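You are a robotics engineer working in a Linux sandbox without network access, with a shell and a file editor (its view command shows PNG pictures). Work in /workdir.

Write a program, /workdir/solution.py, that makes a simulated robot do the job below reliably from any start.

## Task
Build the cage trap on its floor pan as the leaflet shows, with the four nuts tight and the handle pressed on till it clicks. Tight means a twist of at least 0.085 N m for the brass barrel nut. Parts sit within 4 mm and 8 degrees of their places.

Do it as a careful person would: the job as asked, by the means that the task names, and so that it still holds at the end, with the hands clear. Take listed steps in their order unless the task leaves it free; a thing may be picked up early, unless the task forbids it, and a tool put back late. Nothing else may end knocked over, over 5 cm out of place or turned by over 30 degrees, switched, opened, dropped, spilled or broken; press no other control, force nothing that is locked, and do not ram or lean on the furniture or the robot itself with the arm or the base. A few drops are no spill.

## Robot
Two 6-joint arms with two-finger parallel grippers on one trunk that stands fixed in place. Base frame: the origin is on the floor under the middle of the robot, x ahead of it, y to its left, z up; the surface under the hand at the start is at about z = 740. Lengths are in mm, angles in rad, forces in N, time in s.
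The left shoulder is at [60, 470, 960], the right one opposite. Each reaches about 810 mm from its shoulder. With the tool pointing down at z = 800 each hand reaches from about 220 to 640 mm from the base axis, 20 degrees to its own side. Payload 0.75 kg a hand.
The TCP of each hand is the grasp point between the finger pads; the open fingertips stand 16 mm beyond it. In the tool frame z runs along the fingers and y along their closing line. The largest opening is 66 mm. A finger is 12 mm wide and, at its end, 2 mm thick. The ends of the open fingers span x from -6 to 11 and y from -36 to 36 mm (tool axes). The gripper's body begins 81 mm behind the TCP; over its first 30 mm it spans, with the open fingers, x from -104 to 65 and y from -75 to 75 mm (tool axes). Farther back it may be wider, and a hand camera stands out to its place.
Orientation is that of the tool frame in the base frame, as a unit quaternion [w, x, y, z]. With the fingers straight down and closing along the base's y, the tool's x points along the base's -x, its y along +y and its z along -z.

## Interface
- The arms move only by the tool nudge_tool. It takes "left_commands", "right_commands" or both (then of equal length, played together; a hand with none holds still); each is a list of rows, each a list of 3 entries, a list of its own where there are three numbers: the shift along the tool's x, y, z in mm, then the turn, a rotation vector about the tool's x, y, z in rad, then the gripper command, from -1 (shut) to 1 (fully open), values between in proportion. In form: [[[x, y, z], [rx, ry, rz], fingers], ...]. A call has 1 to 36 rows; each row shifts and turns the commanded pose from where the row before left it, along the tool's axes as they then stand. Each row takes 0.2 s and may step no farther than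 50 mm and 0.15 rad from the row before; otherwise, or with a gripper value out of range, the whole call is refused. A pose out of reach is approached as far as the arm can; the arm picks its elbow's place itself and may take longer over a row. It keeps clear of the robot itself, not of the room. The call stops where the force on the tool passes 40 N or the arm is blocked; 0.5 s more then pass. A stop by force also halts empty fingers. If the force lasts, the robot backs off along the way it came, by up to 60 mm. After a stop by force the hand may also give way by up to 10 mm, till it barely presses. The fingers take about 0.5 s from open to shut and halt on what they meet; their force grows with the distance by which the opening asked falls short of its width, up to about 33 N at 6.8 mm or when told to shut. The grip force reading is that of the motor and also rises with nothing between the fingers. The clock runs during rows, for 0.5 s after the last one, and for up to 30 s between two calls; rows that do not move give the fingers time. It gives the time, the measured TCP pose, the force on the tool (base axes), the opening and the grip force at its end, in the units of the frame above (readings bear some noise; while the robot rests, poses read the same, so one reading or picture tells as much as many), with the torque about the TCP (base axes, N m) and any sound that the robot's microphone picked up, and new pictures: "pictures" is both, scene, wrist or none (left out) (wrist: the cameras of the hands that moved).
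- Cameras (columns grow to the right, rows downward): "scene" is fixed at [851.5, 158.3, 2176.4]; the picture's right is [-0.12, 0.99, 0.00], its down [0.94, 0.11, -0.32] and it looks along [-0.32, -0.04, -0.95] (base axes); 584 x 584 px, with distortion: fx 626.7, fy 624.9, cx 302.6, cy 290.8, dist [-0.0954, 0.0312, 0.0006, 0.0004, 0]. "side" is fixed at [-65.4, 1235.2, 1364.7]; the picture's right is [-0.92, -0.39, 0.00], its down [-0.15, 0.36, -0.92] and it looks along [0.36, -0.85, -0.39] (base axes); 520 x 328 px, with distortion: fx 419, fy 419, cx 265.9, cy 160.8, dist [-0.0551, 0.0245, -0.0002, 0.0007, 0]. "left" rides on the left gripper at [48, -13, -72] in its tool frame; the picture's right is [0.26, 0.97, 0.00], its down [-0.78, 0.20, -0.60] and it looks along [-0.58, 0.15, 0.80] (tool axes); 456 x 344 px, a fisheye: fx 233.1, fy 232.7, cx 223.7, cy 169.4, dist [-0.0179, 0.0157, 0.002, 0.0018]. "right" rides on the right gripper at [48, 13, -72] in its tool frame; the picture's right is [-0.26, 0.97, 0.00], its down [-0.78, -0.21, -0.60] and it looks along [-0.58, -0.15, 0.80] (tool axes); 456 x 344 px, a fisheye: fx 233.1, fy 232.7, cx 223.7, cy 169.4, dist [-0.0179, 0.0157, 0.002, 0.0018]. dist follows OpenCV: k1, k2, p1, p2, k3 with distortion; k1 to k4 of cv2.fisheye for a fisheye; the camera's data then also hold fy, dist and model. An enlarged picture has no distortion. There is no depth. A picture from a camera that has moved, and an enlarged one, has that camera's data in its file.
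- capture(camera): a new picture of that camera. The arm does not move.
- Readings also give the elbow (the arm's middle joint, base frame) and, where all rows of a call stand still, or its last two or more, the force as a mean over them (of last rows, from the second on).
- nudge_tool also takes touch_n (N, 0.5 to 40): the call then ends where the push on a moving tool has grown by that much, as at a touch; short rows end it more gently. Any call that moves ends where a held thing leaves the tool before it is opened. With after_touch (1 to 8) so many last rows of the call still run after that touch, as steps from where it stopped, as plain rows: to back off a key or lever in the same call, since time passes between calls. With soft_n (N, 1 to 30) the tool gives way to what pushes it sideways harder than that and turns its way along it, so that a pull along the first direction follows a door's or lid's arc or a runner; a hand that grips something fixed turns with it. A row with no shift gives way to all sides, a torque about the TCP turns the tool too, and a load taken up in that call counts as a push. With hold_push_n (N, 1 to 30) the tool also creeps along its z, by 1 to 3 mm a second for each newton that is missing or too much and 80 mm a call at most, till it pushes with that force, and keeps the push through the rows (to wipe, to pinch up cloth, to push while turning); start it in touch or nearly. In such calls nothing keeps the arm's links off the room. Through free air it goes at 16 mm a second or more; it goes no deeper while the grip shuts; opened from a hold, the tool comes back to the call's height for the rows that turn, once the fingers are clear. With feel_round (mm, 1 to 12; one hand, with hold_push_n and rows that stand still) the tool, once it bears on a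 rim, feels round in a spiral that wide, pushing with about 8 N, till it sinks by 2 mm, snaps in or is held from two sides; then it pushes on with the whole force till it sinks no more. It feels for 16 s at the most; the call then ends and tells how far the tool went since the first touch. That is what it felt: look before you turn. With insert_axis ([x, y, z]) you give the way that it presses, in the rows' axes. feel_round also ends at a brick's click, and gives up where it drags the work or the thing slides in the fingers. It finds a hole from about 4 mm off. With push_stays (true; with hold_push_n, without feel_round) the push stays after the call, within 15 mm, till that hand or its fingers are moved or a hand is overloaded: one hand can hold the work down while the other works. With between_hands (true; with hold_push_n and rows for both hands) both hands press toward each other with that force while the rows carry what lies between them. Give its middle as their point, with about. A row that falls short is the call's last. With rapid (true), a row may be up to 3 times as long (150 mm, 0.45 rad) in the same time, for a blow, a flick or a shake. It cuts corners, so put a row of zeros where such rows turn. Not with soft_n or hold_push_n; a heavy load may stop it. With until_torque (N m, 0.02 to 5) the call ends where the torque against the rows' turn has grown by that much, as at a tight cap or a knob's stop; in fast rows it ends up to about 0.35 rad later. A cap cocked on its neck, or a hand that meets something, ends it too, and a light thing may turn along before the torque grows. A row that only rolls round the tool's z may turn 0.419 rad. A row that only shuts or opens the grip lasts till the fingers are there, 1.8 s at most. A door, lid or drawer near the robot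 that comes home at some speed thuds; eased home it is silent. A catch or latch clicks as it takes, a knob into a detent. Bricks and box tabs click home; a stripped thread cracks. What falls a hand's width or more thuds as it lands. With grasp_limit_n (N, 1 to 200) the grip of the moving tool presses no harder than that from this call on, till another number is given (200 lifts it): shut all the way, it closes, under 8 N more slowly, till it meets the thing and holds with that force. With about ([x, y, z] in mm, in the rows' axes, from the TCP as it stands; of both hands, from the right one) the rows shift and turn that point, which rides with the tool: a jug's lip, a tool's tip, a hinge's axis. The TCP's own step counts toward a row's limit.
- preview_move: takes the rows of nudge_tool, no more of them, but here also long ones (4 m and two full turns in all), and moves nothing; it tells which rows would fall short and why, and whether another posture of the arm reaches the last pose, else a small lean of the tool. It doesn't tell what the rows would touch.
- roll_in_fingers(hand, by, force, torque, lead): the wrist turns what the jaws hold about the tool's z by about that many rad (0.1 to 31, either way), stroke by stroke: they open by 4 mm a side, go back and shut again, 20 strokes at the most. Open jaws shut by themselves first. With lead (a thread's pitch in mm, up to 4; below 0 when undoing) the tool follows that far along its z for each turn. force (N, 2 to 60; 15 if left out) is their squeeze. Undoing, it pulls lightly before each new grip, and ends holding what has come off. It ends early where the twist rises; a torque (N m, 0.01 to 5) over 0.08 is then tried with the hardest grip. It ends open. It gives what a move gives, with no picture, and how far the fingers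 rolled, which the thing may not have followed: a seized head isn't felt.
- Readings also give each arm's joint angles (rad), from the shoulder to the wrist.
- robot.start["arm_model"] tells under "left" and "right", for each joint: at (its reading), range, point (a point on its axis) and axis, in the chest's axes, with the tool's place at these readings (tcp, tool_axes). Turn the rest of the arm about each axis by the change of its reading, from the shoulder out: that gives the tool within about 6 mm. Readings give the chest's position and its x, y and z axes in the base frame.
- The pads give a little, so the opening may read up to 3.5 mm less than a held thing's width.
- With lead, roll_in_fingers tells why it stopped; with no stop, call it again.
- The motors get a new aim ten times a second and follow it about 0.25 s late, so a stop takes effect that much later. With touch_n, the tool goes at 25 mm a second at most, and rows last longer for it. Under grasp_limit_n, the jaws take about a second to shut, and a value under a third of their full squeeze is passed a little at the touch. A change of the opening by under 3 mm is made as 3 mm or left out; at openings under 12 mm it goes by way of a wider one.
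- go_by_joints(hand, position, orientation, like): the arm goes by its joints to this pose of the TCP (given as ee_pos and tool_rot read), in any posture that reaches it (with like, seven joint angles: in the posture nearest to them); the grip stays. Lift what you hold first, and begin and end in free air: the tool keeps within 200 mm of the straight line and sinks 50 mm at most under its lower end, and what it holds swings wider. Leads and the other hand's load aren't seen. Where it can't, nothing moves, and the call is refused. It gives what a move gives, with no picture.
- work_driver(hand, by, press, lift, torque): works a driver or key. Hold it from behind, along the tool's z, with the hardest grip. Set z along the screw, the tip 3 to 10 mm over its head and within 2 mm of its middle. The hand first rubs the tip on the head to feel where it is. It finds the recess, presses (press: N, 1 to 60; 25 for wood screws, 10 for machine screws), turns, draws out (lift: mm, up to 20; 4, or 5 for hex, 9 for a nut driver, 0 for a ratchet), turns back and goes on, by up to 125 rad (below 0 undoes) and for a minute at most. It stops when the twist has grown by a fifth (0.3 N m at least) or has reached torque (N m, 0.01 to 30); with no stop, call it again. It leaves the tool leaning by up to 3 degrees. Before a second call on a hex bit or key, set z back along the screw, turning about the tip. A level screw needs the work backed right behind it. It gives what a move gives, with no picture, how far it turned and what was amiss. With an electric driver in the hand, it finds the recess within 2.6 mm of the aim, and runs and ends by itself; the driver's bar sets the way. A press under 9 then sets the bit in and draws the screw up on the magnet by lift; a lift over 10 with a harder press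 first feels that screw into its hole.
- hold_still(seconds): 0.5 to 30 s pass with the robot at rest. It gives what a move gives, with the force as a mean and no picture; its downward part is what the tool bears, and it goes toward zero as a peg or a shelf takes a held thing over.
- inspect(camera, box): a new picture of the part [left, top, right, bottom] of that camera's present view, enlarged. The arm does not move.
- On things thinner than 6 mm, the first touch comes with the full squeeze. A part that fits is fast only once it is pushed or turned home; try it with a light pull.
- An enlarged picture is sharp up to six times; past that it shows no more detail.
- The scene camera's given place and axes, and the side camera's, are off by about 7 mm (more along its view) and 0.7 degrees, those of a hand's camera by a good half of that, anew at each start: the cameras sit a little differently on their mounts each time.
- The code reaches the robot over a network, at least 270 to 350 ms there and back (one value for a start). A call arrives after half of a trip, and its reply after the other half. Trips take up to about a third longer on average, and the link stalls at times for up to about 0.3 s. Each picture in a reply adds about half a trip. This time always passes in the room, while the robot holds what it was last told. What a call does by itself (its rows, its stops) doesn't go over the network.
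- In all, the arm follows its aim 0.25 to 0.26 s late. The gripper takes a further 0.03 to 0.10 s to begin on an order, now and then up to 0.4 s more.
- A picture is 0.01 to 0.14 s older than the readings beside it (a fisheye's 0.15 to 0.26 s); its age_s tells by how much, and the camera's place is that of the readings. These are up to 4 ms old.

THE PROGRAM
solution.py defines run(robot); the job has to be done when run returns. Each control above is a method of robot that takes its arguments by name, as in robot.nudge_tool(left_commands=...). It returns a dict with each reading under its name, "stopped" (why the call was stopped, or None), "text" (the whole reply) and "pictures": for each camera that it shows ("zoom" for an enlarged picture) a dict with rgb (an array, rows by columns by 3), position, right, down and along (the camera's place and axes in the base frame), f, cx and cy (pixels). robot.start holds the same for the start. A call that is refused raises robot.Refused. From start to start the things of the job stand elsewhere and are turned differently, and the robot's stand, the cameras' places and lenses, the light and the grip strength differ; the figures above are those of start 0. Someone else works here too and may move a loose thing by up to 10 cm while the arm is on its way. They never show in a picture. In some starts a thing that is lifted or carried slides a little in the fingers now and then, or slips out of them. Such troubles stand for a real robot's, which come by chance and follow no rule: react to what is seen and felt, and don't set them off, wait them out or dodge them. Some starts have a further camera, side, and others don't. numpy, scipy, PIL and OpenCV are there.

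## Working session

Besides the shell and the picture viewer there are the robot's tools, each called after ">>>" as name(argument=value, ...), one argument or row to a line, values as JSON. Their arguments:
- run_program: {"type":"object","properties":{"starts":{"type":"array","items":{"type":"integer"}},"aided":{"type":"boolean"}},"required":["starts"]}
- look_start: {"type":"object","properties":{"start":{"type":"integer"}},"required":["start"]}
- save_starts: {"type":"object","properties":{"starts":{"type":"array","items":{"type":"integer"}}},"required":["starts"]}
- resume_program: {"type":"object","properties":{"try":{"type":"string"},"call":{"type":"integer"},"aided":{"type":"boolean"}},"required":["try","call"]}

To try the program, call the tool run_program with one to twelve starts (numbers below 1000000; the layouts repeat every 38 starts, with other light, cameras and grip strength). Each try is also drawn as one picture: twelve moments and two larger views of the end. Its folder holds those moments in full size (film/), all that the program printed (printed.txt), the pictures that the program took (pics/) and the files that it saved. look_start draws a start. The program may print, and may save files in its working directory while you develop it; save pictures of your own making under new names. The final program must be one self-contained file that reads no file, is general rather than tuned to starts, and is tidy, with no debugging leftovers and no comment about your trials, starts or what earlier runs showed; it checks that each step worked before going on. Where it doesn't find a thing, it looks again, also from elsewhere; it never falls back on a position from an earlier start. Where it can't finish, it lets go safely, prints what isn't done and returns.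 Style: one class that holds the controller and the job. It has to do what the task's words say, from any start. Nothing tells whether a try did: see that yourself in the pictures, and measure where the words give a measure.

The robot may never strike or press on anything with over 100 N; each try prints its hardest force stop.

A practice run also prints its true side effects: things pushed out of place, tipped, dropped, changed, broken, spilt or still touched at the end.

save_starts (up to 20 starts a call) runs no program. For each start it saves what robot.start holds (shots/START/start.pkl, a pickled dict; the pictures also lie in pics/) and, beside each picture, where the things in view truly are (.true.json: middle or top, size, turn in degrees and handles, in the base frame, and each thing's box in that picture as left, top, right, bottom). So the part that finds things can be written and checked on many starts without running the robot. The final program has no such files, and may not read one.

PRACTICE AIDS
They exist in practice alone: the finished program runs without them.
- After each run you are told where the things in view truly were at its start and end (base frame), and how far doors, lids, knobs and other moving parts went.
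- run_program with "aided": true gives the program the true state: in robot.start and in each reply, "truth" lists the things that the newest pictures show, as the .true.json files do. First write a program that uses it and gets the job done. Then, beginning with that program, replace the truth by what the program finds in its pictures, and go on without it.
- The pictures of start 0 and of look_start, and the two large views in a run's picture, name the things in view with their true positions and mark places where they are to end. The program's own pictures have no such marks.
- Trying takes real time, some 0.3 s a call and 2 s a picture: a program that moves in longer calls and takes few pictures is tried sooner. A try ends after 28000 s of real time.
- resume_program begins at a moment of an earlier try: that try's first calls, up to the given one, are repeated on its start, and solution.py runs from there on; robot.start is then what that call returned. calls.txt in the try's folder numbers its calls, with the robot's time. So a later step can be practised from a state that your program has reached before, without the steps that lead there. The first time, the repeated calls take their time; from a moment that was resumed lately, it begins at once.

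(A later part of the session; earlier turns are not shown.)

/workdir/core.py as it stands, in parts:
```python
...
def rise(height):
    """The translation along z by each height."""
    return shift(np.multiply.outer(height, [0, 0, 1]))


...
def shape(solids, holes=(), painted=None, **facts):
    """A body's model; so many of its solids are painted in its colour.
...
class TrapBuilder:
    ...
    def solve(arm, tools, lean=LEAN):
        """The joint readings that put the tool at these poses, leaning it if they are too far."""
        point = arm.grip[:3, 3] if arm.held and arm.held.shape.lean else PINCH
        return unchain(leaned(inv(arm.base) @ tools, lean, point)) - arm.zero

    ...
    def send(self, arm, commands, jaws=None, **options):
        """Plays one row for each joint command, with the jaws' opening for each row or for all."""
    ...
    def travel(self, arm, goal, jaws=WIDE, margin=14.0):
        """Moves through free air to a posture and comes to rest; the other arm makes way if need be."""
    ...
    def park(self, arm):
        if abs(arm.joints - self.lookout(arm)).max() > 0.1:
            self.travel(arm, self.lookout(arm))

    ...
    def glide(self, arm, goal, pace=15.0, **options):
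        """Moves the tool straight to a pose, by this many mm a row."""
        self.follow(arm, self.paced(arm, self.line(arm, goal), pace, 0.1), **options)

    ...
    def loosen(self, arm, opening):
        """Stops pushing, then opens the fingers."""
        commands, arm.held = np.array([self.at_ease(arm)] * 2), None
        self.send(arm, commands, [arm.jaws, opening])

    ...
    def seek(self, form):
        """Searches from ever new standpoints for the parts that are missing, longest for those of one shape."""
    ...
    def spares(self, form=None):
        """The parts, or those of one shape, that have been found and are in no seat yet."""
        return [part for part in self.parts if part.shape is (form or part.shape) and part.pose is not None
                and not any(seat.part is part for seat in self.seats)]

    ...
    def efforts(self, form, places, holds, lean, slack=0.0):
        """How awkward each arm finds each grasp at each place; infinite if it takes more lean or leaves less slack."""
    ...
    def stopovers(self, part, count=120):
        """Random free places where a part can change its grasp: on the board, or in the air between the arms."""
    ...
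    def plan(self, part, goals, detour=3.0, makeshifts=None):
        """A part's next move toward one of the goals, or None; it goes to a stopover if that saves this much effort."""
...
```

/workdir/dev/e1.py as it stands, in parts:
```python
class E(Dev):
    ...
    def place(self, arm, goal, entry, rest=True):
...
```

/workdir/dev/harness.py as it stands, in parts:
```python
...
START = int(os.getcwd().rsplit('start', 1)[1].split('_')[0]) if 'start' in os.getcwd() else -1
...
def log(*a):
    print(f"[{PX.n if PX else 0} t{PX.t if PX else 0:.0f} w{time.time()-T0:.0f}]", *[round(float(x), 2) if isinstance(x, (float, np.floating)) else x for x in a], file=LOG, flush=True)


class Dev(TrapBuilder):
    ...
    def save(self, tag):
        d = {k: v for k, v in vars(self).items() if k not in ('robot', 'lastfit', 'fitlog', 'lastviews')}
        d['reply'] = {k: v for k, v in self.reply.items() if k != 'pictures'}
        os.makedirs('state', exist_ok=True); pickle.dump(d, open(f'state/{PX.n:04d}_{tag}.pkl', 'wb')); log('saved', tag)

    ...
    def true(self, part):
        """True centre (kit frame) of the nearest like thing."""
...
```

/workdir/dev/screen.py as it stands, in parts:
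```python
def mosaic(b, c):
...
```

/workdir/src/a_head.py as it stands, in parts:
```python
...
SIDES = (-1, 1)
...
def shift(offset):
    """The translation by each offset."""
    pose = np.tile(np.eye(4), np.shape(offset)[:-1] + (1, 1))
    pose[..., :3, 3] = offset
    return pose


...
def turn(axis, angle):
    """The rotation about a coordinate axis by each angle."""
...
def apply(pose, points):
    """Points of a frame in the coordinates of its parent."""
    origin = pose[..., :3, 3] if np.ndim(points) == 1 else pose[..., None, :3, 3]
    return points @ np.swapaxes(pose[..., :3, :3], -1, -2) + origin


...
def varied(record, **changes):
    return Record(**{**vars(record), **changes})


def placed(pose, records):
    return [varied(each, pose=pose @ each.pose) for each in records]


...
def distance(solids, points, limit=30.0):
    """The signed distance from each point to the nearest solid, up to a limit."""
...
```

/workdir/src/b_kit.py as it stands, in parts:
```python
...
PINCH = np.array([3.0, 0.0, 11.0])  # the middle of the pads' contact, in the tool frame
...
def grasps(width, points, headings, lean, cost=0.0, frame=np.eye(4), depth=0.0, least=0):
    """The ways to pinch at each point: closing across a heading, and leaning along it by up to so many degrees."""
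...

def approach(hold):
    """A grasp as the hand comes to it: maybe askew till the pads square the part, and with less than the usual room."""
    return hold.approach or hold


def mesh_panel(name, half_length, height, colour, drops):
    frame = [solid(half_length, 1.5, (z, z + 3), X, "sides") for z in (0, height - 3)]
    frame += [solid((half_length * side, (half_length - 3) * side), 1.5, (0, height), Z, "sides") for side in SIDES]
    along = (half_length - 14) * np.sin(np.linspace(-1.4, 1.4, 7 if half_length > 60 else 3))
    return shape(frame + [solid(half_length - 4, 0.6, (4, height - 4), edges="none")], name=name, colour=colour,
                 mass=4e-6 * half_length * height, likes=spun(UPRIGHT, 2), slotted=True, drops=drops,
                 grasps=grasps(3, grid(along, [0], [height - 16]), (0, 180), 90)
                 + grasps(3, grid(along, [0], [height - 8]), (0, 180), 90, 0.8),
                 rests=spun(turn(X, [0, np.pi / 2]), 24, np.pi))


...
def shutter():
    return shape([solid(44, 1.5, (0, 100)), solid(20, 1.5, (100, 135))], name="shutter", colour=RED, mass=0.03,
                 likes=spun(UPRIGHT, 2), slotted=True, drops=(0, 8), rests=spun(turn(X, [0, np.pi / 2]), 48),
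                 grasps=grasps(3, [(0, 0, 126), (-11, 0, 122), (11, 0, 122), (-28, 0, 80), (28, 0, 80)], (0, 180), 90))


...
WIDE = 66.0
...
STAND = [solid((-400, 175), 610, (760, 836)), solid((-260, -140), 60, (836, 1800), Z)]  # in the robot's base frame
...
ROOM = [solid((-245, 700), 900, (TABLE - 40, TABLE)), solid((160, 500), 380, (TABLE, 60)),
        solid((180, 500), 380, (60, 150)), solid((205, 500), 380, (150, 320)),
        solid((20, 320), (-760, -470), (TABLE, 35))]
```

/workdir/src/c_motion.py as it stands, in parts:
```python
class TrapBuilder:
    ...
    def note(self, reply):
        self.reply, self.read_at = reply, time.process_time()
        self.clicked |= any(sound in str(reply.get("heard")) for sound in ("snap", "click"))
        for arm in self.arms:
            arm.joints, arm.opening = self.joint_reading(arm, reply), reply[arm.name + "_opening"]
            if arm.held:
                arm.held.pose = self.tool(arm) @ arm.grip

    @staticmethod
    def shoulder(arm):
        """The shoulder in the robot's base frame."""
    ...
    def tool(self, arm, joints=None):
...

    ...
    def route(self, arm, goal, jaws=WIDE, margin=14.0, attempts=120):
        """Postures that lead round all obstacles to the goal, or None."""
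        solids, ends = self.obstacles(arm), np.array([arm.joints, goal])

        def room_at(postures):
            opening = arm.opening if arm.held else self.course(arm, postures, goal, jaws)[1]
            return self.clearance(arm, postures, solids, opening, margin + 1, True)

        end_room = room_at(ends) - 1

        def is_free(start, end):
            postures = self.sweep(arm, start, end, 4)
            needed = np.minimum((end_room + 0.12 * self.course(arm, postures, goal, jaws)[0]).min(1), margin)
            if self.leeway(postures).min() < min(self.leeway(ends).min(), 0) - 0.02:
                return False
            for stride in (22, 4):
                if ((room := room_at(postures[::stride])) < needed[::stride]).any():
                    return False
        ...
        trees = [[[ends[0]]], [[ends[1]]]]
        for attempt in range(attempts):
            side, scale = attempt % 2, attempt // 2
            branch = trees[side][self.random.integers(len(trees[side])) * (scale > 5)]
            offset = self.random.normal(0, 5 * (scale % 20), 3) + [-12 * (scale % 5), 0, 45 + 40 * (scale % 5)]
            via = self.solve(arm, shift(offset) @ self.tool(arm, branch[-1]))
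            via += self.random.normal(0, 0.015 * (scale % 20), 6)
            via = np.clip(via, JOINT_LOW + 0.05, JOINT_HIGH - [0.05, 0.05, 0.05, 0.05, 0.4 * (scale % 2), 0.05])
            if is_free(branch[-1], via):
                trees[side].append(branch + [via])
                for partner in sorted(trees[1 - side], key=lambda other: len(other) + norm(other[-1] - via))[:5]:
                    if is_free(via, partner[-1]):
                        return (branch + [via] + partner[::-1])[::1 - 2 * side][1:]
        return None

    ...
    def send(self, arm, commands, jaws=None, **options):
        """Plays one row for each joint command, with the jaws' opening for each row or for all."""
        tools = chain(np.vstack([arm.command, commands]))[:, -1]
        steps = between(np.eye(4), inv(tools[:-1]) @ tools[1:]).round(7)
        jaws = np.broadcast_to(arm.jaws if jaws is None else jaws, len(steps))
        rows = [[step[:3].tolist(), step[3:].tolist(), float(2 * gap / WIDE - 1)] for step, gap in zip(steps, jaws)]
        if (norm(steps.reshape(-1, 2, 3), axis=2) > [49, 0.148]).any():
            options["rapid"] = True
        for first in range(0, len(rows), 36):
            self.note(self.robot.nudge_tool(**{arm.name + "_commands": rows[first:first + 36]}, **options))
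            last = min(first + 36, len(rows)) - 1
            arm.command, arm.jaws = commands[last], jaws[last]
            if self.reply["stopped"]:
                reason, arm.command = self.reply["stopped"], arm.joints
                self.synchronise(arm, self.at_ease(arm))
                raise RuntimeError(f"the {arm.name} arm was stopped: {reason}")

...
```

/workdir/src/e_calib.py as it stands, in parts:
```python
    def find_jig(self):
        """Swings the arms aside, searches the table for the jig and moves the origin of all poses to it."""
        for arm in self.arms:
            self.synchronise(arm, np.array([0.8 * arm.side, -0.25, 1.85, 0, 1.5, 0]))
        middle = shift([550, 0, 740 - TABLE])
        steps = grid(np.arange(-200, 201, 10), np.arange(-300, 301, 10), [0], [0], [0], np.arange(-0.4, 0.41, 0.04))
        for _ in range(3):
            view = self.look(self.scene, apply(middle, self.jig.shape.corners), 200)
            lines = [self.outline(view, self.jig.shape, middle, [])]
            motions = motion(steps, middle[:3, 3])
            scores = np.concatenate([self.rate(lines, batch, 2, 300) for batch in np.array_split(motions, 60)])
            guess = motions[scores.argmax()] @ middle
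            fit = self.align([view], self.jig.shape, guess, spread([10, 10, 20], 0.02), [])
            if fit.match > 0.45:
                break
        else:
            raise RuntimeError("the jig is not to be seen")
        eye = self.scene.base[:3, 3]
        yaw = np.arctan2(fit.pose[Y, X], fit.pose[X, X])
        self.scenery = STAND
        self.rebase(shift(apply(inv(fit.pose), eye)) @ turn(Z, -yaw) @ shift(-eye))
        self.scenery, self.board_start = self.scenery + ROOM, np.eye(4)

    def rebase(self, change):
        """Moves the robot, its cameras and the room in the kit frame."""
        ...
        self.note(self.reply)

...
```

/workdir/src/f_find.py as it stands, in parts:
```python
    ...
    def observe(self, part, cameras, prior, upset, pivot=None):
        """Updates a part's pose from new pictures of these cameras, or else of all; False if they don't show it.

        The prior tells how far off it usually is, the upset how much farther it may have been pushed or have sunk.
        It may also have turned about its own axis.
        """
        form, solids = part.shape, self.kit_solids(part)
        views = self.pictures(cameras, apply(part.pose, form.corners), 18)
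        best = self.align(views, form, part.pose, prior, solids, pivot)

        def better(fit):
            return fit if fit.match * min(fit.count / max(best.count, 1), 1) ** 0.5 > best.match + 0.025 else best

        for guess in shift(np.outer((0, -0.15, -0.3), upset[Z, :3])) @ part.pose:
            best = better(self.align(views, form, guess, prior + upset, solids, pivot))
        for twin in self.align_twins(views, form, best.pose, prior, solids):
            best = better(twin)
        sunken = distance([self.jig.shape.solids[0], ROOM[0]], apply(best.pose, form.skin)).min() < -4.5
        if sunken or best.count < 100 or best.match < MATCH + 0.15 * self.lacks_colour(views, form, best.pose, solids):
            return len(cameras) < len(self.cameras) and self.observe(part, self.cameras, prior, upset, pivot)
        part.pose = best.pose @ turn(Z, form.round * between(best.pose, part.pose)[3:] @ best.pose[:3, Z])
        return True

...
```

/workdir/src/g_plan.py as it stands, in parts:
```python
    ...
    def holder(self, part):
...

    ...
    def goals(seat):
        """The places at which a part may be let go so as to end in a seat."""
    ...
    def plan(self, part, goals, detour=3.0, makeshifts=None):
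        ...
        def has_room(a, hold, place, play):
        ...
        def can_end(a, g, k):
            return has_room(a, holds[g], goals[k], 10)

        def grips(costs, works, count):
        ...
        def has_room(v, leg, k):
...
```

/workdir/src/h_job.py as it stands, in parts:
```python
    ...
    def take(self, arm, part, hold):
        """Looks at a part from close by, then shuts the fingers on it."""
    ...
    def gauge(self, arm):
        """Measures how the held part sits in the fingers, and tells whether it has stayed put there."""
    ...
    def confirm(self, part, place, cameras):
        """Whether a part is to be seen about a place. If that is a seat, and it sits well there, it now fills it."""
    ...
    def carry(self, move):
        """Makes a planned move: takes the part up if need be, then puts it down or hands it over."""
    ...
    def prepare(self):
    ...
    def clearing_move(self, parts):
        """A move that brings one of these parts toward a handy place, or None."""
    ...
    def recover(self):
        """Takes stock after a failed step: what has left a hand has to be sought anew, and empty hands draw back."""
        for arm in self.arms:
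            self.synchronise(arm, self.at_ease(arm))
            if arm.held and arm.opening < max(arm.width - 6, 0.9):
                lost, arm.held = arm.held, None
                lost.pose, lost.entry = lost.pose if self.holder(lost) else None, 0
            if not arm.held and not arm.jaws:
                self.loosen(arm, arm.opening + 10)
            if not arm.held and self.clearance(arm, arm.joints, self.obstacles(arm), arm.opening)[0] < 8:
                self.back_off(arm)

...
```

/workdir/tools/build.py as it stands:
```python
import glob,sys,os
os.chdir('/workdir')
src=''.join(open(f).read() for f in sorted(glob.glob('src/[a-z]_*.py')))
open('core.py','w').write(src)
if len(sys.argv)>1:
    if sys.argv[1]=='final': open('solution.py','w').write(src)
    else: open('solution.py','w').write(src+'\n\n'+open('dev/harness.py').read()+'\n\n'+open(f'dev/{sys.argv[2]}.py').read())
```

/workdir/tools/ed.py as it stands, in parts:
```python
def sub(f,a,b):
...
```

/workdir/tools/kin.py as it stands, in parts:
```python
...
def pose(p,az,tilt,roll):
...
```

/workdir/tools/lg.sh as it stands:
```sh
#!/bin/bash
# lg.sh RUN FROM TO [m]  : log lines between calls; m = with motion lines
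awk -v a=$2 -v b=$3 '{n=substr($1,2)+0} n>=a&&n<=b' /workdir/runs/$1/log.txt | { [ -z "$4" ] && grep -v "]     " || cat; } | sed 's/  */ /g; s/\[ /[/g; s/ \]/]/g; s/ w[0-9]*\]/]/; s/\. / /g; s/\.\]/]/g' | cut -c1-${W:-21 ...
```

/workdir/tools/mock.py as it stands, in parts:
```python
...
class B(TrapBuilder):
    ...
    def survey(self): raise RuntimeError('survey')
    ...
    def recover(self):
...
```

```bash
cd /workdir; cat > /tmp/e.py <<'E'
import sys; sys.path.insert(0,'tools')
from ed import *
A,B,C,D,E_,F,G,H=['src/'+n for n in 'a_head.py b_kit.py c_motion.py d_vision.py e_calib.py f_find.py g_plan.py h_job.py'.split()]
# slab height, no diving routes
sub(E_,'''        self.scenery = STAND
        self.rebase(shift(apply(inv(fit.pose), eye)) @ turn(Z, -yaw) @ shift(-eye))
        self.scenery, self.board_start = self.scenery + ROOM, np.eye(4)
''','''        change = shift(apply(inv(fit.pose), eye)) @ turn(Z, -yaw) @ shift(-eye)
        self.rebase(change)
        change[Z, 3] = max(change[Z, 3], -middle[Z, 3])  # one camera tells little about heights
        self.scenery, self.board_start = placed(change, STAND) + ROOM, np.eye(4)
''')
sub(C,'''        end_room = room_at(ends) - 1
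''','''        end_room, lowest = room_at(ends) - 1, self.tool(arm, ends)[:, Z, 3].min()
''')
sub(C,'''            if is_free(branch[-1], via):''','''            if self.tool(arm, via)[Z, 3] > min(lowest, 200) and is_free(branch[-1], via):''')
sub(H,'''            if not arm.held and not arm.jaws:
''','''            if arm.held:
                with contextlib.suppress(RuntimeError):
                    self.gauge(arm)
            if not arm.held and not arm.jaws:
''')
sub(G,'''            return has_room(a, holds[g], goals[k], 10)
''','''            cannot_press = form.snaps and goals[k].seat and norm(apply(holds[g].pose, PINCH)[:2]) > 12
            return not cannot_press and has_room(a, holds[g], goals[k], 10)
''')
sub(F,'''        def better(fit):
''','''        def better(fit):
            if self.holder(part) and distance(placed(fit.pose, form.solids), pivot[None])[0] > 5:
                return best
''')
sub(F,'''It may also have turned about its own axis.''','''It may also have turned about its own axis. The pivot of a held part is where the fingers pinch it.''')
# edge to edge grasps
sub(B,'''def approach(hold):''','''def edge_grasps(width, height, heading):
    """The ways to take a plate that lies flat by two opposite edges, with the fingertips on what is under it."""
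    return [varied(hold, room=-3) for side in SIDES for hold in
            grasps(width, [(0, 0, height)], (heading, heading + 180), 38, 3, turn(X, side * np.pi / 2), -2)]


def approach(hold):''')
sub(B,'''(0, 180), 90, 0.8),
''','''(0, 180), 90, 0.8)
                 + edge_grasps(height, height / 2, 0) * (height < WIDE),
''')
sub(B,'''                 grasps=grasps(3, [(0, 0, 126), (-11, 0, 122), (11, 0, 122), (-28, 0, 80), (28, 0, 80)], (0, 180), 90))''',
'''                 grasps=grasps(3, [(0, 0, 126), (-11, 0, 122), (11, 0, 122), (-28, 0, 80), (28, 0, 80)], (0, 180), 90)
                 + edge_grasps(40, 113, 90))''')
sub(C,'float(2 * gap / WIDE - 1)] for step, gap in zip(steps, jaws)]','float(min(2 * gap / WIDE - 1, 1))]\n                for step, gap in zip(steps, jaws)]')
E
python3 /tmp/e.py; python3 tools/build.py; cat dev/screen.py; cat tools/emu.py | head -60; cat tools/off.py | head -40
```

```text
def mosaic(b, c):
    local = apply(inv(b.camera_pose(c)), grid(np.arange(-260, 201, 20), np.arange(-500, 501, 20), (-18, 40)))
    local = local[local[:, 2] > 0.4 * norm(local, axis=1)]
    size = np.array(c.lens['rgb'].shape[1::-1]); px = b.raw_pixels(c, local); px = px[((px > 0) & (px < size)).all(1)]
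    side = 104 if c.moves else 132; step = side - 12; out = []
    for cell in np.unique((px - px.min(0)) // step, axis=0):
        corner = np.clip(px.min(0) + cell * step - 6, 0, size - side)
        p = b.robot.inspect(camera=c.name, box=[int(v) for v in (*corner, *(corner + side))])['pictures']['zoom']
        out.append(dict(jpg=cv2.imencode('.jpg', p['rgb'], [1, 97])[1], f=p['f'], cx=p['cx'], cy=p['cy'], box=[int(v) for v in (*corner, *(corner + side))]))
    return dict(camera=c.name, joints=[a.joints for a in b.arms], tiles=out)


def run(robot):
    b = Dev(robot)
    try:
        b.find_jig()
        for arm in b.arms: b.calibrate(arm); b.park(arm)
        b.M = [mosaic(b, c) for c in b.cameras]
        b.save('screen'); b.M = []
        if START in (20, 23):
            b.survey()
            for p in b.parts:
                if not p.home and p.pose is not None and p.pose[0, 3] > 150: p.pose = None
            for part in [p for p in b.parts if p.home][::-1 if START == 20 else 1]:
                try:
                    if part.pose is None: continue
                    log('=====', part.shape.name)
                    m = b.plan(part, [varied(part.home, seat=None)], 99)
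                    b.take(m.arm, part, m.hold)
                    b.glide(m.arm, rise(b.lift(part)) @ b.tool(m.arm), touching=True); part.entry = 0
                    b.glide(m.arm, rise(60) @ b.tool(m.arm))
                    b.put(m.arm, m.place)
                    if m.arm.held: b.put(m.arm, m.place)
                except RuntimeError as e:
                    print(part.shape.name, str(e)[:70])
                    b.recover(); b.robot.capture(camera='scene')
                    if part.pose is None and not any(b.confirm(part, place, b.cameras) for place in part.haunts[::-1]):
                        part.pose = None; print('  not back')
            for arm in b.arms: b.park(arm)
            b.M = [mosaic(b, c) for c in b.cameras]; b.save('after')
    except Exception:
        log(traceback.format_exc()); print(traceback.format_exc()[-300:])
    log('END')
from off import *
import time,os
OFF.update({20:(50,-50),21:(50,-50),25:(50,-50),31:(50,-50),32:(50,-50),22:(0,0),23:(50,0),24:(50,-150),28:(50,-150),26:(100,0),27:(100,-50),29:(0,-50),30:(0,-50),33:(50,-100)})
class Emu:
    class Refused(Exception): pass
    def __init__(s,b):
        s.b=b; s.n=0; s.T={m['camera']:[dict(t,im=cv2.imdecode(t['jpg'],1)) for t in m['tiles']] for m in b.M}
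    def hold_still(s,**k): return s.b.reply
    def inspect(s,camera,box):
        s.n+=1; c=next(c for c in s.b.cameras if c.name==camera); L=c.lens; N=L['rgb'].shape[1]
        p=(grid(np.linspace(box[0],box[2],9),np.linspace(box[1],box[3],9))-[L['cx'],L['cy']])/L['f']
        rd=norm(p,axis=1,keepdims=True); r=rd.copy(); k1,k2=L['dist'][:2]
        for _ in range(20): r=rd/(1+k1*r**2+k2*r**4)
        q=unit(p)*(np.tan(np.minimum(r,1.3)) if c.moves else r)
        f=N/np.ptp(q,axis=0).max(); cx,cy=N/2-f*(q.max(0)+q.min(0))/2
        u,v=np.meshgrid((np.arange(N)+.5-cx)/f,(np.arange(N)+.5-cy)/f); out=np.zeros((N,N,3),np.uint8); best=np.zeros((N,N))
        for t in s.T[camera]:
            x,y=np.float32(u*t['f']+t['cx']-.5),np.float32(v*t['f']+t['cy']-.5); H=t['im'].shape[0]
            d=np.minimum(np.minimum(x,H-1-x),np.minimum(y,H-1-y)); m=d>best
            if not m.any(): continue
            k=t['f']/f; im=cv2.GaussianBlur(t['im'],(0,0),.45*np.sqrt(k*k-1)) if k>1.15 else t['im']
            out[m]=cv2.remap(im,x,y,cv2.INTER_CUBIC)[m]; best[m]=d[m]
        return dict(pictures=dict(zoom=dict(rgb=out,f=f,cx=cx,cy=cy)))
def emu(path,cls):
    b=load(path,cls); b.robot=Emu(b); b.note=lambda r:None
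    forms={f.name:f for f,_,_ in FORMS}
    for p in b.parts+b.seats: p.shape=forms[p.shape.name]
    b.jig.shape=JIG
    for k,a in enumerate(b.arms): a.joints=b.M[k]['joints'][k]
    for k,v in dict(ghosts=[]).items(): vars(b).setdefault(k,v)
    return b
FORMS=leaflet(); JIG=jig()
import sys,pickle,glob,json
sys.path.insert(0,'/workdir')
import core
from core import *
np.set_printoptions(precision=2,suppress=True,linewidth=200)
OFF={0:(0,0),1:(50,50),2:(100,-150),3:(50,-150),4:(0,50),5:(100,-100),6:(50,0),7:(0,-50),8:(0,-50),9:(50,-100),10:(50,-100),11:(50,0),12:(150,0),13:(100,-50),14:(50,-50),15:(0,0),16:(50,-50),17:(50,-50),18:(100,0),19:(50,-150)}
SURV=[1,2,3,4,5,7,10,12,14,16,18,19]
def truth(s):
    o=np.array([470+OFF[s][0],60+OFF[s][1],758.])
    return [dict(t,kit=np.array(t['centre'])-o) for t in json.load(open(f'/workdir/shots/{s}/pics/000_scene.true.json'))['things']]
def load(path,cls=None):
    cls=cls or TrapBuilder
    b=cls.__new__(cls); vars(b).update(pickle.load(open(glob.glob(path)[0],'rb')))
    for v in getattr(b,'V',[]): v.image=v.image.astype(np.float32)
    if isinstance(b.cameras,dict): b.scene=b.cameras['scene']; b.cameras=b.arms+[b.scene]
    return b
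```

```bash
cd /workdir; for x in "024_start20 265" "024_start20 299" "024_start23 178" "026_start20 188" "026_start20 324" "026_start24 230" "026_start24 506"; do set -- $x; echo "== $x"; W=135 tools/lg.sh $1 $(($2-2)) $2 m | sed 's/miss.*F.*\] o/o/; s/: the held.*one//'; done; grep -h "left the tool" runs/025*/log.txt runs/0[12][0-9]*/printed.txt 2>/dev/null | wc -l;  grep "SOUND\|====" runs/025_start2[03]/log.txt | cut -c1-110 | grep -B1 SOUND
```

```text
== 024_start20 265
[263 t418] shut right (20, 200) 19.1 28.5 F [5.5 0.4 0] [-0.08 0.06 0.01]
[264 t419] SOUND stopped in row 4 (right hand)
[265 t420] RECOVER RuntimeError: the right arm was stopped: stopped in row 4 (right hand): the held thing left the tool; the commanded 
== 024_start20 299
[297 t496] shut right (20, 200) 19.1 28.1 F [1 0.9 1.2] [0.01 -0.03 0]
[298 t498] SOUND stopped in row 4 (right hand)
[299 t499] RECOVER RuntimeError: the right arm was stopped: stopped in row 4 (right hand): the held thing left the tool; the commanded 
== 024_start23 178
[176 t323] shut right (20, 200) 19.6 33.3 F [-0.2 0 5.8] [-0.09 -0.02 0.05]
[177 t325] SOUND stopped in row 4 (right hand)
[178 t326] RECOVER RuntimeError: the right arm was stopped: stopped in row 4 (right hand): the held thing left the tool; the commanded 
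== 026_start20 188
[186 t329] l glide 3 at [-138 -117.2 102.3] o 19.5 part [-135.5 -115
[187 t331] SOUND stopped in row 5 (left hand)
[188 t332] RECOVER RuntimeError: the left arm was stopped: stopped in row 5 (left hand): the held thing left the tool; the commanded po
== 026_start20 324
[322 t549] r glide 4 at [-84.5 -324.7 125.7] o 19.5 part [-87.5
[323 t552] SOUND stopped in row 6 (right hand)
[324 t553] RECOVER RuntimeError: the right arm was stopped: stopped in row 6 (right hand): the held thing left the tool; the commanded 
== 026_start24 230
[228 t425] shut right (20, 200) 19.6 33.0 F [-1.1 -1.9 5.8] [-0.13 0.14 0.04]
[229 t427] SOUND stopped in row 4 (right hand)
[230 t428] RECOVER RuntimeError: the right arm was stopped: stopped in row 4 (right hand): the held thing left the tool; the commanded 
== 026_start24 506
[504 t1021] r glide 3 at [-130.7 -355.4 24.9] o 12.1 part [-130.3 -355
[505 t1024] SOUND stopped in row 5 (right hand)
[506 t1025] RECOVER RuntimeError: the right arm was stopped: stopped in row 5 (right hand): the held thing left the tool; the commanded
36
runs/025_start23/log.txt:[216 t310 w538] ===== corner post
runs/025_start23/log.txt:[222 t321 w550] SOUND stopped in row 4 (right hand): the held thing left the tool; th
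```

```bash
cd /workdir; python3 - <<'E'
s=open('dev/screen.py').read()
open('dev/drop.py','w').write(s[:s.index('def run(')]+'''DROPS = {58: [('shutter', 'air'), ('treadle', 0), ('nut', 0)], 62: [('guard', 'air'), ('lever', 0), ('cup', 0)],
         59: [('shutter', 2), ('handle', 0), ('roof', 0)], 60: [('guard', -2), ('roof', 'air')],
         61: [('long', 2), ('handle', 'air')], 64: [('end', 2), ('lever', 'air')],
         65: [('long', 'air'), ('shutter', -2)], 67: [('long', -2), ('end', -2), ('nut', 'air')]}


def drop(b, name, mode):
    seat = next(s for s in b.seats if name in s.shape.name); form = seat.shape
    log('=====', form.name, mode)
    for _ in range(5):
        try:
            b.seek(form)
            m = next(filter(None, (b.plan(p, b.goals(seat), 3) for p in b.spares(form))))
            part, arm = m.part, m.arm
            b.take(arm, part, m.hold); break
        except RuntimeError: b.recover()
    try:
        b.glide(arm, rise(28) @ b.tool(arm), touching=True); part.entry = 0
        if mode == 'air':
            places = [p for p in b.stopovers(part) if p.aloft and p.pose[0, 3] > -170]
            e = b.efforts(form, places, [m.hold], 0, .15)[int(arm is b.arms[1]), :, 0]
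            b.travel(arm, b.solve(arm, places[e.argmin()].pose @ inv(arm.grip)))
        elif mode:
            b.glide(arm, shift(mode * part.pose[:3, 1]) @ b.tool(arm))
        b.send(arm, arm.command[None], arm.width + 8)
        b.send(arm, np.array([arm.command] * 3))
        b.send(arm, arm.command[None], 0)
        log('let go', arm.opening, part.pose[:3, 3])
    except RuntimeError: pass
    b.recover()
    for a in b.arms: b.park(a)
    b.M = [mosaic(b, c) for c in b.cameras]; b.truth = PX.truth; b.save('drop_' + name); b.M = []
    fails = 0
    for _ in range(8):
        try:
            b.searches = 6 * (part.pose is None and fails > 0) ; b.whim = .5 * fails
            if part.pose is None and not any(b.confirm(part, place, b.cameras) for place in part.haunts[::-1]):
                part.pose, part.entry = None, 0
                for a in b.arms: b.park(a)
                b.survey()
            if part.pose is None: print(name, mode, 'NOT FOUND'); b.parts.remove(part) if 0 else None; part.pose = shift([0, 0, -500]); return
            log('found', part.pose[:3, 3], part.pose[2, :3], 'true', b.true(part), apply(part.pose, form.middle))
            m = b.clearing_move([part])
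            if not m: print(name, mode, 'NO WAY'); return
            log('PLAN', m.arm.name, m.hold.width, apply(m.hold.pose, PINCH), (part.pose @ m.hold.pose)[:3, 2], 'air' * m.place.aloft, m.place.pose[:3, 3], m.cost, m.hold.room)
            b.carry(m)
            if not b.holder(part) and not hasattr(m, 'next_hold'): print(name, mode, 'recovered', fails); return
        except RuntimeError as e:
            fails += 1; print('  ', str(e)[:70])
            with contextlib.suppress(RuntimeError): b.recover()
            if fails > 3: break
    print(name, mode, 'FAILED')
    for a in b.arms:
        if a.held: b.loosen(a, 66)


def run(robot):
    b = Dev(robot)
    try:
        b.prepare()
        for name, mode in DROPS[START]: drop(b, name, mode)
    except Exception:
        log(traceback.format_exc()); print(traceback.format_exc()[-300:])
    log('END')
''')
E
python3 tools/build.py dev drop; cd tools; OMP_NUM_THREADS=1 timeout -s INT 400 python3 mock.py 2 4 | cut -c1-330
```

```text
2 (100, -150) OK sim 989 calls 434 pics 160 cpu 20 plan 11 route 4  |trea R |cup R |guar Lair R |post Rdown L,  R,  R,  R |pane Lair R16,  Lair R |pane L8 |roof R |nut R (l0.9/45),  R (r2.1/30),  R (l2.1/38),  R (r5.2/0) |hand Rair Ldown R3.0 |leve R |shut Lair R
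4 (0, 50) OK sim 899 calls 396 pics 146 cpu 57 plan 47 route 4  |trea L |cup L |guar L |post L,  R,  L,  R |pane L,  L |pane L |roof Rair L |nut L (l5.2/0),  R (r2.0/45),  L~0.00/0.0 (l5.2/0),  R (l2.4/8) |hand R3.0 |leve Rdown2~0.08/0.0 L |shut L
```

```bash
cd /workdir; ls runs | tail -3; grep -c "DROPS" solution.py
```

```text
027_start33
027_start4
027_start5
2
```

>>> run_program(
  starts=[58,62,59,60,61,64,65,67],
  aided=true,
)

```text
start 58: the program ran to its end; ended at 366 s after 294 calls; force stops 0; side effects: none; picture: runs/028_start58/film.png
truly, at the start (base frame, mm): yellow treadle middle [375.0, 132.0, 778.0], turned -90.0 degrees; orange bait cup middle [330.0, 329.0, 771.0], turned 74.0 degrees; grooved corner post middle [438.0, -193.0, 810.0], turned -90.0 degrees; grooved corner post middle [438.0, -255.0, 810.0], turned -90.0 degrees; grooved corner post middle [438.0, -317.0, 810.0], turned -90.0 degrees; grooved corner post middle [438.0, -379.0, 810.0], turned -90.0 degrees; long green side panel middle [605.0, 310.0, 808.0], turned -90.0 degrees; long green side panel middle [540.0, 310.0, 808.0], turned -90.0 degrees; green end panel middle [415.0, 395.0, 808.0], turned 0.0 degrees; low grey bait guard middle [415.0, 325.0, 789.0], turned 0.0 degrees; red drop shutter middle [415.0, 252.0, 825.0], turned 0.0 degrees; trap roof middle [565.0, -290.0, 786.0], turned -90.0 degrees; blue trigger lever middle [349.0, -1.0, 766.0], turned 57.0 degrees; brass barrel nut middle [301.0, -404.0, 746.0], turned 86.0 degrees; brass barrel nut middle [396.0, -258.0, 766.0], turned -35.0 degrees; brass barrel nut middle [348.0, -262.0, 766.0], turned -102.0 degrees
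truly, at the end (base frame, mm): yellow treadle middle [376.0, 132.0, 778.0], turned -90.0 degrees; orange bait cup middle [330.0, 329.0, 771.0], turned 74.0 degrees; grooved corner post middle [438.0, -193.0, 810.0], turned -90.0 degrees; grooved corner post middle [438.0, -255.0, 810.0], turned -90.0 degrees; grooved corner post middle [438.0, -317.0, 810.0], turned -90.0 degrees; grooved corner post middle [438.0, -379.0, 810.0], turned -90.0 degrees; long green side panel middle [605.0, 310.0, 808.0], turned -90.0 degrees; long green side panel middle [540.0, 310.0, 808.0], turned -90.0 degrees; green end panel middle [415.0, 395.0, 808.0], turned 0.0 degrees; low grey bait guard middle [415.0, 325.0, 789.0], turned 0.0 degrees; red drop shutter middle [399.0, -50.0, 764.0], turned 161.0 degrees; trap roof middle [565.0, -290.0, 786.0], turned -90.0 degrees; blue trigger lever middle [349.0, -1.0, 766.0], turned 57.0 degrees; brass barrel nut middle [301.0, -404.0, 746.0], turned 86.0 degrees; brass barrel nut middle [351.0, -319.0, 766.0], turned 106.0 degrees; brass barrel nut middle [348.0, -262.0, 766.0], turned -102.0 degrees
shutter air NO WAY
treadle 0 recovered 0
nut 0 recovered 0

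start 62: the program ran to its end; ended at 564 s after 385 calls; force stops 0; side effects: none; picture: runs/028_start62/film.png
truly, at the start (base frame, mm): yellow treadle middle [375.0, 32.0, 778.0], turned -90.0 degrees; orange bait cup middle [441.0, -251.0, 771.0], turned -170.0 degrees; grooved corner post middle [438.0, -293.0, 810.0], turned -90.0 degrees; grooved corner post middle [438.0, -355.0, 810.0], turned -90.0 degrees; grooved corner post middle [438.0, -417.0, 810.0], turned -90.0 degrees; grooved corner post middle [438.0, -479.0, 810.0], turned -90.0 degrees; long green side panel middle [605.0, 210.0, 808.0], turned -90.0 degrees; long green side panel middle [540.0, 210.0, 808.0], turned -90.0 degrees; green end panel middle [415.0, 295.0, 808.0], turned 0.0 degrees; low grey bait guard middle [415.0, 225.0, 789.0], turned 0.0 degrees; red drop shutter middle [415.0, 152.0, 825.0], turned 0.0 degrees; trap roof middle [565.0, -390.0, 786.0], turned -90.0 degrees; blue trigger lever middle [308.0, 133.0, 745.0], turned -84.0 degrees; brass barrel nut middle [420.0, -162.0, 766.0], turned 159.0 degrees; brass barrel nut middle [360.0, -365.0, 766.0], turned -90.0 degrees; brass barrel nut middle [359.0, -470.0, 766.0], turned -177.0 degrees
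truly, at the end (base frame, mm): yellow treadle middle [373.0, 43.0, 778.0], turned -97.0 degrees; orange bait cup middle [356.0, -280.0, 771.0], turned 160.0 degrees; grooved corner post middle [438.0, -293.0, 810.0], turned -90.0 degrees; grooved corner post middle [438.0, -355.0, 810.0], turned -90.0 degrees; grooved corner post middle [438.0, -417.0, 810.0], turned -90.0 degrees; grooved corner post middle [438.0, -479.0, 810.0], turned -90.0 degrees; long green side panel middle [605.0, 210.0, 808.0], turned -90.0 degrees; long green side panel middle [540.0, 210.0, 808.0], turned -90.0 degrees; green end panel middle [415.0, 295.0, 808.0], turned 0.0 degrees; low grey bait guard middle [364.0, -28.0, 766.0], turned 22.0 degrees; red drop shutter middle [415.0, 152.0, 825.0], turned 0.0 degrees; trap roof middle [565.0, -390.0, 786.0], turned -90.0 degrees; blue trigger lever middle [356.0, -145.0, 763.0], turned -126.0 degrees; brass barrel nut middle [420.0, -162.0, 766.0], turned 159.0 degrees; brass barrel nut middle [360.0, -365.0, 766.0], turned -90.0 degrees; brass barrel nut middle [359.0, -470.0, 766.0], turned -177.0 degrees
   the bait guard has shifted
   the left hand shut to 0.0 mm instead of 3 mm
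   the left hand shut to 0.0 mm instead of 3 mm
   the bait guard has shifted
guard air FAILED
   the lever has shifted
   the lever is not to be seen in the right hand
lever 0 FAILED
cup 0 recovered 0

start 59: the program ran to its end; ended at 371 s after 293 calls; force stops 0; side effects: none; picture: runs/028_start59/film.png
truly, at the start (base frame, mm): yellow treadle middle [375.0, 132.0, 778.0], turned -90.0 degrees; orange bait cup middle [395.0, -124.0, 771.0], turned 133.0 degrees; grooved corner post middle [438.0, -193.0, 810.0], turned -90.0 degrees; grooved corner post middle [438.0, -255.0, 810.0], turned -90.0 degrees; grooved corner post middle [438.0, -317.0, 810.0], turned -90.0 degrees; grooved corner post middle [438.0, -379.0, 810.0], turned -90.0 degrees; long green side panel middle [605.0, 310.0, 808.0], turned -90.0 degrees; long green side panel middle [540.0, 310.0, 808.0], turned -90.0 degrees; green end panel middle [415.0, 395.0, 808.0], turned 0.0 degrees; low grey bait guard middle [415.0, 325.0, 789.0], turned 0.0 degrees; red drop shutter middle [415.0, 252.0, 825.0], turned 0.0 degrees; trap roof middle [565.0, -290.0, 786.0], turned -90.0 degrees; blue trigger lever middle [616.0, -100.0, 766.0], turned 106.0 degrees; brass barrel nut middle [464.0, -161.0, 766.0], turned 131.0 degrees; brass barrel nut middle [400.0, -406.0, 766.0], turned -1.0 degrees; brass barrel nut middle [352.0, -298.0, 766.0], turned -126.0 degrees
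truly, at the end (base frame, mm): yellow treadle middle [375.0, 133.0, 778.0], turned -90.0 degrees; orange bait cup middle [395.0, -124.0, 771.0], turned 133.0 degrees; grooved corner post middle [438.0, -193.0, 810.0], turned -90.0 degrees; grooved corner post middle [438.0, -255.0, 810.0], turned -90.0 degrees; grooved corner post middle [438.0, -317.0, 810.0], turned -90.0 degrees; grooved corner post middle [438.0, -379.0, 810.0], turned -90.0 degrees; long green side panel middle [605.0, 310.0, 808.0], turned -90.0 degrees; long green side panel middle [540.0, 310.0, 808.0], turned -90.0 degrees; green end panel middle [415.0, 395.0, 808.0], turned 0.0 degrees; low grey bait guard middle [415.0, 325.0, 789.0], turned 0.0 degrees; red drop shutter middle [415.0, 255.0, 825.0], turned 0.0 degrees; trap roof middle [564.0, -290.0, 786.0], turned -90.0 degrees; blue trigger lever middle [616.0, -100.0, 766.0], turned 106.0 degrees; brass barrel nut middle [464.0, -161.0, 766.0], turned 131.0 degrees; brass barrel nut middle [400.0, -406.0, 766.0], turned -1.0 degrees; brass barrel nut middle [352.0, -298.0, 766.0], turned -126.0 degrees
shutter 2 recovered 0
handle 0 recovered 0
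roof 0 recovered 0

start 60: the program ran to its end; ended at 404 s after 241 calls; force stops 0; side effects: tr roof on the floor; tr lever on the floor; picture: runs/028_start60/film.png
truly, at the start (base frame, mm): yellow treadle middle [325.0, 182.0, 778.0], turned -90.0 degrees; orange bait cup middle [299.0, -154.0, 771.0], turned 109.0 degrees; grooved corner post middle [388.0, -143.0, 810.0], turned -90.0 degrees; grooved corner post middle [388.0, -205.0, 810.0], turned -90.0 degrees; grooved corner post middle [388.0, -267.0, 810.0], turned -90.0 degrees; grooved corner post middle [388.0, -329.0, 810.0], turned -90.0 degrees; long green side panel middle [555.0, 360.0, 808.0], turned -90.0 degrees; long green side panel middle [490.0, 360.0, 808.0], turned -90.0 degrees; green end panel middle [365.0, 445.0, 808.0], turned 0.0 degrees; low grey bait guard middle [365.0, 375.0, 789.0], turned 0.0 degrees; red drop shutter middle [365.0, 302.0, 825.0], turned 0.0 degrees; trap roof middle [515.0, -240.0, 786.0], turned -90.0 degrees; blue trigger lever middle [275.0, -30.0, 766.0], turned 116.0 degrees; brass barrel nut middle [277.0, -222.0, 766.0], turned 39.0 degrees; brass barrel nut middle [335.0, -218.0, 766.0], turned 44.0 degrees; brass barrel nut middle [429.0, -364.0, 766.0], turned 33.0 degrees
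truly, at the end (base frame, mm): yellow treadle middle [325.0, 182.0, 778.0], turned -90.0 degrees; orange bait cup middle [298.0, -157.0, 771.0], turned 114.0 degrees; grooved corner post middle [388.0, -143.0, 810.0], turned -89.0 degrees; grooved corner post middle [388.0, -205.0, 810.0], turned -90.0 degrees; grooved corner post middle [388.0, -267.0, 810.0], turned -90.0 degrees; grooved corner post middle [388.0, -329.0, 810.0], turned -90.0 degrees; long green side panel middle [555.0, 360.0, 808.0], turned -90.0 degrees; long green side panel middle [490.0, 360.0, 808.0], turned -90.0 degrees; green end panel middle [365.0, 445.0, 808.0], turned 0.0 degrees; low grey bait guard middle [364.0, 375.0, 789.0], turned 0.0 degrees; red drop shutter middle [365.0, 302.0, 825.0], turned 0.0 degrees; trap roof middle [164.0, -286.0, 43.0], turned 106.0 degrees; blue trigger lever middle [201.0, -283.0, 5.0], turned -76.0 degrees; brass barrel nut middle [277.0, -222.0, 766.0], turned 39.0 degrees; brass barrel nut middle [335.0, -218.0, 766.0], turned 44.0 degrees; brass barrel nut middle [429.0, -364.0, 766.0], turned 33.0 degrees
guard -2 recovered 0
roof air NOT FOUND

start 61: the program ran to its end; ended at 357 s after 240 calls; force stops 0; side effects: none; picture: runs/028_start61/film.png
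truly, at the start (base frame, mm): yellow treadle middle [375.0, 183.0, 778.0], turned -90.0 degrees; orange bait cup middle [280.0, 62.0, 756.0], turned -90.0 degrees; grooved corner post middle [438.0, -143.0, 810.0], turned -90.0 degrees; grooved corner post middle [438.0, -205.0, 810.0], turned -90.0 degrees; grooved corner post middle [438.0, -267.0, 810.0], turned -90.0 degrees; grooved corner post middle [438.0, -329.0, 810.0], turned -90.0 degrees; long green side panel middle [605.0, 360.0, 808.0], turned -90.0 degrees; long green side panel middle [540.0, 360.0, 808.0], turned -90.0 degrees; green end panel middle [415.0, 445.0, 808.0], turned 0.0 degrees; low grey bait guard middle [415.0, 375.0, 789.0], turned 0.0 degrees; red drop shutter middle [415.0, 302.0, 825.0], turned 0.0 degrees; trap roof middle [565.0, -240.0, 786.0], turned -90.0 degrees; blue trigger lever middle [303.0, -236.0, 758.0], turned -146.0 degrees; brass barrel nut middle [382.0, 33.0, 766.0], turned -160.0 degrees; brass barrel nut middle [387.0, -254.0, 766.0], turned 34.0 degrees; brass barrel nut middle [474.0, -317.0, 766.0], turned -44.0 degrees
truly, at the end (base frame, mm): yellow treadle middle [375.0, 183.0, 778.0], turned -90.0 degrees; orange bait cup middle [280.0, 62.0, 756.0], turned -90.0 degrees; grooved corner post middle [438.0, -143.0, 810.0], turned -90.0 degrees; grooved corner post middle [438.0, -205.0, 810.0], turned -90.0 degrees; grooved corner post middle [438.0, -267.0, 810.0], turned -90.0 degrees; grooved corner post middle [438.0, -329.0, 810.0], turned -90.0 degrees; long green side panel middle [605.0, 360.0, 808.0], turned -90.0 degrees; long green side panel middle [537.0, 360.0, 808.0], turned -90.0 degrees; green end panel middle [415.0, 445.0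, 808.0], turned 0.0 degrees; low grey bait guard middle [415.0, 375.0, 789.0], turned 0.0 degrees; red drop shutter middle [415.0, 302.0, 825.0], turned 0.0 degrees; trap roof middle [565.0, -240.0, 786.0], turned -90.0 degrees; blue trigger lever middle [303.0, -236.0, 758.0], turned -146.0 degrees; brass barrel nut middle [387.0, 39.0, 766.0], turned -156.0 degrees; brass barrel nut middle [387.0, -254.0, 766.0], turned 34.0 degrees; brass barrel nut middle [474.0, -317.0, 766.0], turned -44.0 degrees
long 2 recovered 0
handle air NOT FOUND

start 64: the program ran to its end; ended at 324 s after 232 calls; force stops 0; side effects: none; picture: runs/028_start64/film.png
truly, at the start (base frame, mm): yellow treadle middle [425.0, 182.0, 778.0], turned -90.0 degrees; orange bait cup middle [667.0, 59.0, 771.0], turned 179.0 degrees; grooved corner post middle [488.0, -143.0, 810.0], turned -90.0 degrees; grooved corner post middle [488.0, -205.0, 810.0], turned -90.0 degrees; grooved corner post middle [488.0, -267.0, 810.0], turned -90.0 degrees; grooved corner post middle [488.0, -329.0, 810.0], turned -90.0 degrees; long green side panel middle [655.0, 360.0, 808.0], turned -90.0 degrees; long green side panel middle [590.0, 360.0, 808.0], turned -90.0 degrees; green end panel middle [465.0, 445.0, 808.0], turned 0.0 degrees; low grey bait guard middle [465.0, 375.0, 789.0], turned 0.0 degrees; red drop shutter middle [465.0, 302.0, 825.0], turned 0.0 degrees; trap roof middle [615.0, -240.0, 786.0], turned -90.0 degrees; blue trigger lever middle [353.0, -283.0, 745.0], turned -89.0 degrees; brass barrel nut middle [390.0, -105.0, 766.0], turned 116.0 degrees; brass barrel nut middle [421.0, -311.0, 766.0], turned -100.0 degrees; brass barrel nut middle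 [448.0, -368.0, 766.0], turned 164.0 degrees
truly, at the end (base frame, mm): yellow treadle middle [425.0, 182.0, 778.0], turned -90.0 degrees; orange bait cup middle [667.0, 59.0, 771.0], turned 179.0 degrees; grooved corner post middle [488.0, -143.0, 810.0], turned -90.0 degrees; grooved corner post middle [488.0, -205.0, 810.0], turned -90.0 degrees; grooved corner post middle [488.0, -267.0, 810.0], turned -90.0 degrees; grooved corner post middle [488.0, -329.0, 810.0], turned -90.0 degrees; long green side panel middle [655.0, 360.0, 808.0], turned -90.0 degrees; long green side panel middle [590.0, 360.0, 808.0], turned -90.0 degrees; green end panel middle [464.0, 445.0, 808.0], turned 0.0 degrees; low grey bait guard middle [465.0, 375.0, 789.0], turned 0.0 degrees; red drop shutter middle [465.0, 302.0, 825.0], turned 0.0 degrees; trap roof middle [615.0, -240.0, 786.0], turned -90.0 degrees; blue trigger lever middle [431.0, 55.0, 766.0], turned 104.0 degrees; brass barrel nut middle [390.0, -105.0, 766.0], turned 116.0 degrees; brass barrel nut middle [421.0, -311.0, 766.0], turned -100.0 degrees; brass barrel nut middle [448.0, -368.0, 766.0], turned 164.0 degrees
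end 2 recovered 0
lever air recovered 0

start 65: the program ran to its end; ended at 338 s after 243 calls; force stops 0; side effects: tr side1 on the floor; picture: runs/028_start65/film.png
truly, at the start (base frame, mm): yellow treadle middle [425.0, 132.0, 778.0], turned -90.0 degrees; orange bait cup middle [409.0, 50.0, 771.0], turned -172.0 degrees; grooved corner post middle [488.0, -193.0, 810.0], turned -90.0 degrees; grooved corner post middle [488.0, -255.0, 810.0], turned -90.0 degrees; grooved corner post middle [488.0, -317.0, 810.0], turned -90.0 degrees; grooved corner post middle [488.0, -379.0, 810.0], turned -90.0 degrees; long green side panel middle [655.0, 310.0, 808.0], turned -90.0 degrees; long green side panel middle [590.0, 310.0, 808.0], turned -90.0 degrees; green end panel middle [465.0, 395.0, 808.0], turned 0.0 degrees; low grey bait guard middle [465.0, 325.0, 789.0], turned 0.0 degrees; red drop shutter middle [465.0, 252.0, 825.0], turned 0.0 degrees; trap roof middle [615.0, -290.0, 786.0], turned -90.0 degrees; blue trigger lever middle [420.0, -23.0, 766.0], turned -48.0 degrees; brass barrel nut middle [359.0, -130.0, 746.0], turned 90.0 degrees; brass barrel nut middle [476.0, -416.0, 766.0], turned -170.0 degrees; brass barrel nut middle [400.0, -333.0, 766.0], turned 87.0 degrees
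truly, at the end (base frame, mm): yellow treadle middle [425.0, 132.0, 778.0], turned -90.0 degrees; orange bait cup middle [409.0, 51.0, 771.0], turned -172.0 degrees; grooved corner post middle [488.0, -193.0, 810.0], turned -90.0 degrees; grooved corner post middle [488.0, -255.0, 810.0], turned -90.0 degrees; grooved corner post middle [488.0, -317.0, 810.0], turned -90.0 degrees; grooved corner post middle [488.0, -379.0, 810.0], turned -90.0 degrees; long green side panel middle [655.0, 310.0, 808.0], turned -90.0 degrees; long green side panel middle [252.0, 37.0, 40.0], turned 122.0 degrees; green end panel middle [465.0, 395.0, 808.0], turned 0.0 degrees; low grey bait guard middle [465.0, 325.0, 789.0], turned 0.0 degrees; red drop shutter middle [466.0, 255.0, 825.0], turned 0.0 degrees; trap roof middle [615.0, -290.0, 786.0], turned -90.0 degrees; blue trigger lever middle [420.0, -23.0, 766.0], turned -48.0 degrees; brass barrel nut middle [359.0, -130.0, 746.0], turned 90.0 degrees; brass barrel nut middle [476.0, -416.0, 766.0], turned -170.0 degrees; brass barrel nut middle [400.0, -333.0, 766.0], turned 87.0 degrees
long air NOT FOUND
shutter -2 recovered 0

start 67: the program ran to its end; ended at 412 s after 320 calls; force stops 0; side effects: none; picture: runs/028_start67/film.png
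truly, at the start (base frame, mm): yellow treadle middle [325.0, 132.0, 778.0], turned -90.0 degrees; orange bait cup middle [574.0, 59.0, 771.0], turned 158.0 degrees; grooved corner post middle [388.0, -193.0, 810.0], turned -90.0 degrees; grooved corner post middle [388.0, -255.0, 810.0], turned -90.0 degrees; grooved corner post middle [388.0, -317.0, 810.0], turned -90.0 degrees; grooved corner post middle [388.0, -379.0, 810.0], turned -90.0 degrees; long green side panel middle [555.0, 310.0, 808.0], turned -90.0 degrees; long green side panel middle [490.0, 310.0, 808.0], turned -90.0 degrees; green end panel middle [365.0, 395.0, 808.0], turned 0.0 degrees; low grey bait guard middle [365.0, 325.0, 789.0], turned 0.0 degrees; red drop shutter middle [365.0, 252.0, 825.0], turned 0.0 degrees; trap roof middle [515.0, -290.0, 786.0], turned -90.0 degrees; blue trigger lever middle [294.0, -51.0, 766.0], turned 95.0 degrees; brass barrel nut middle [331.0, -193.0, 766.0], turned -178.0 degrees; brass barrel nut middle [298.0, -396.0, 766.0], turned 35.0 degrees; brass barrel nut middle [422.0, -382.0, 766.0], turned 159.0 degrees
truly, at the end (base frame, mm): yellow treadle middle [325.0, 132.0, 778.0], turned -90.0 degrees; orange bait cup middle [574.0, 59.0, 771.0], turned 158.0 degrees; grooved corner post middle [388.0, -193.0, 810.0], turned -90.0 degrees; grooved corner post middle [388.0, -255.0, 810.0], turned -90.0 degrees; grooved corner post middle [388.0, -317.0, 810.0], turned -90.0 degrees; grooved corner post middle [388.0, -379.0, 810.0], turned -90.0 degrees; long green side panel middle [555.0, 310.0, 808.0], turned -90.0 degrees; long green side panel middle [490.0, 310.0, 808.0], turned -90.0 degrees; green end panel middle [364.0, 393.0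, 808.0], turned 0.0 degrees; low grey bait guard middle [365.0, 325.0, 789.0], turned 0.0 degrees; red drop shutter middle [365.0, 252.0, 825.0], turned 0.0 degrees; trap roof middle [515.0, -290.0, 786.0], turned -90.0 degrees; blue trigger lever middle [294.0, -51.0, 766.0], turned 95.0 degrees; brass barrel nut middle [331.0, -193.0, 766.0], turned -178.0 degrees; brass barrel nut middle [468.0, 30.0, 767.0], turned -150.0 degrees; brass barrel nut middle [422.0, -382.0, 766.0], turned 159.0 degrees
long -2 recovered 0
end -2 recovered 0
nut air NOT FOUND
```

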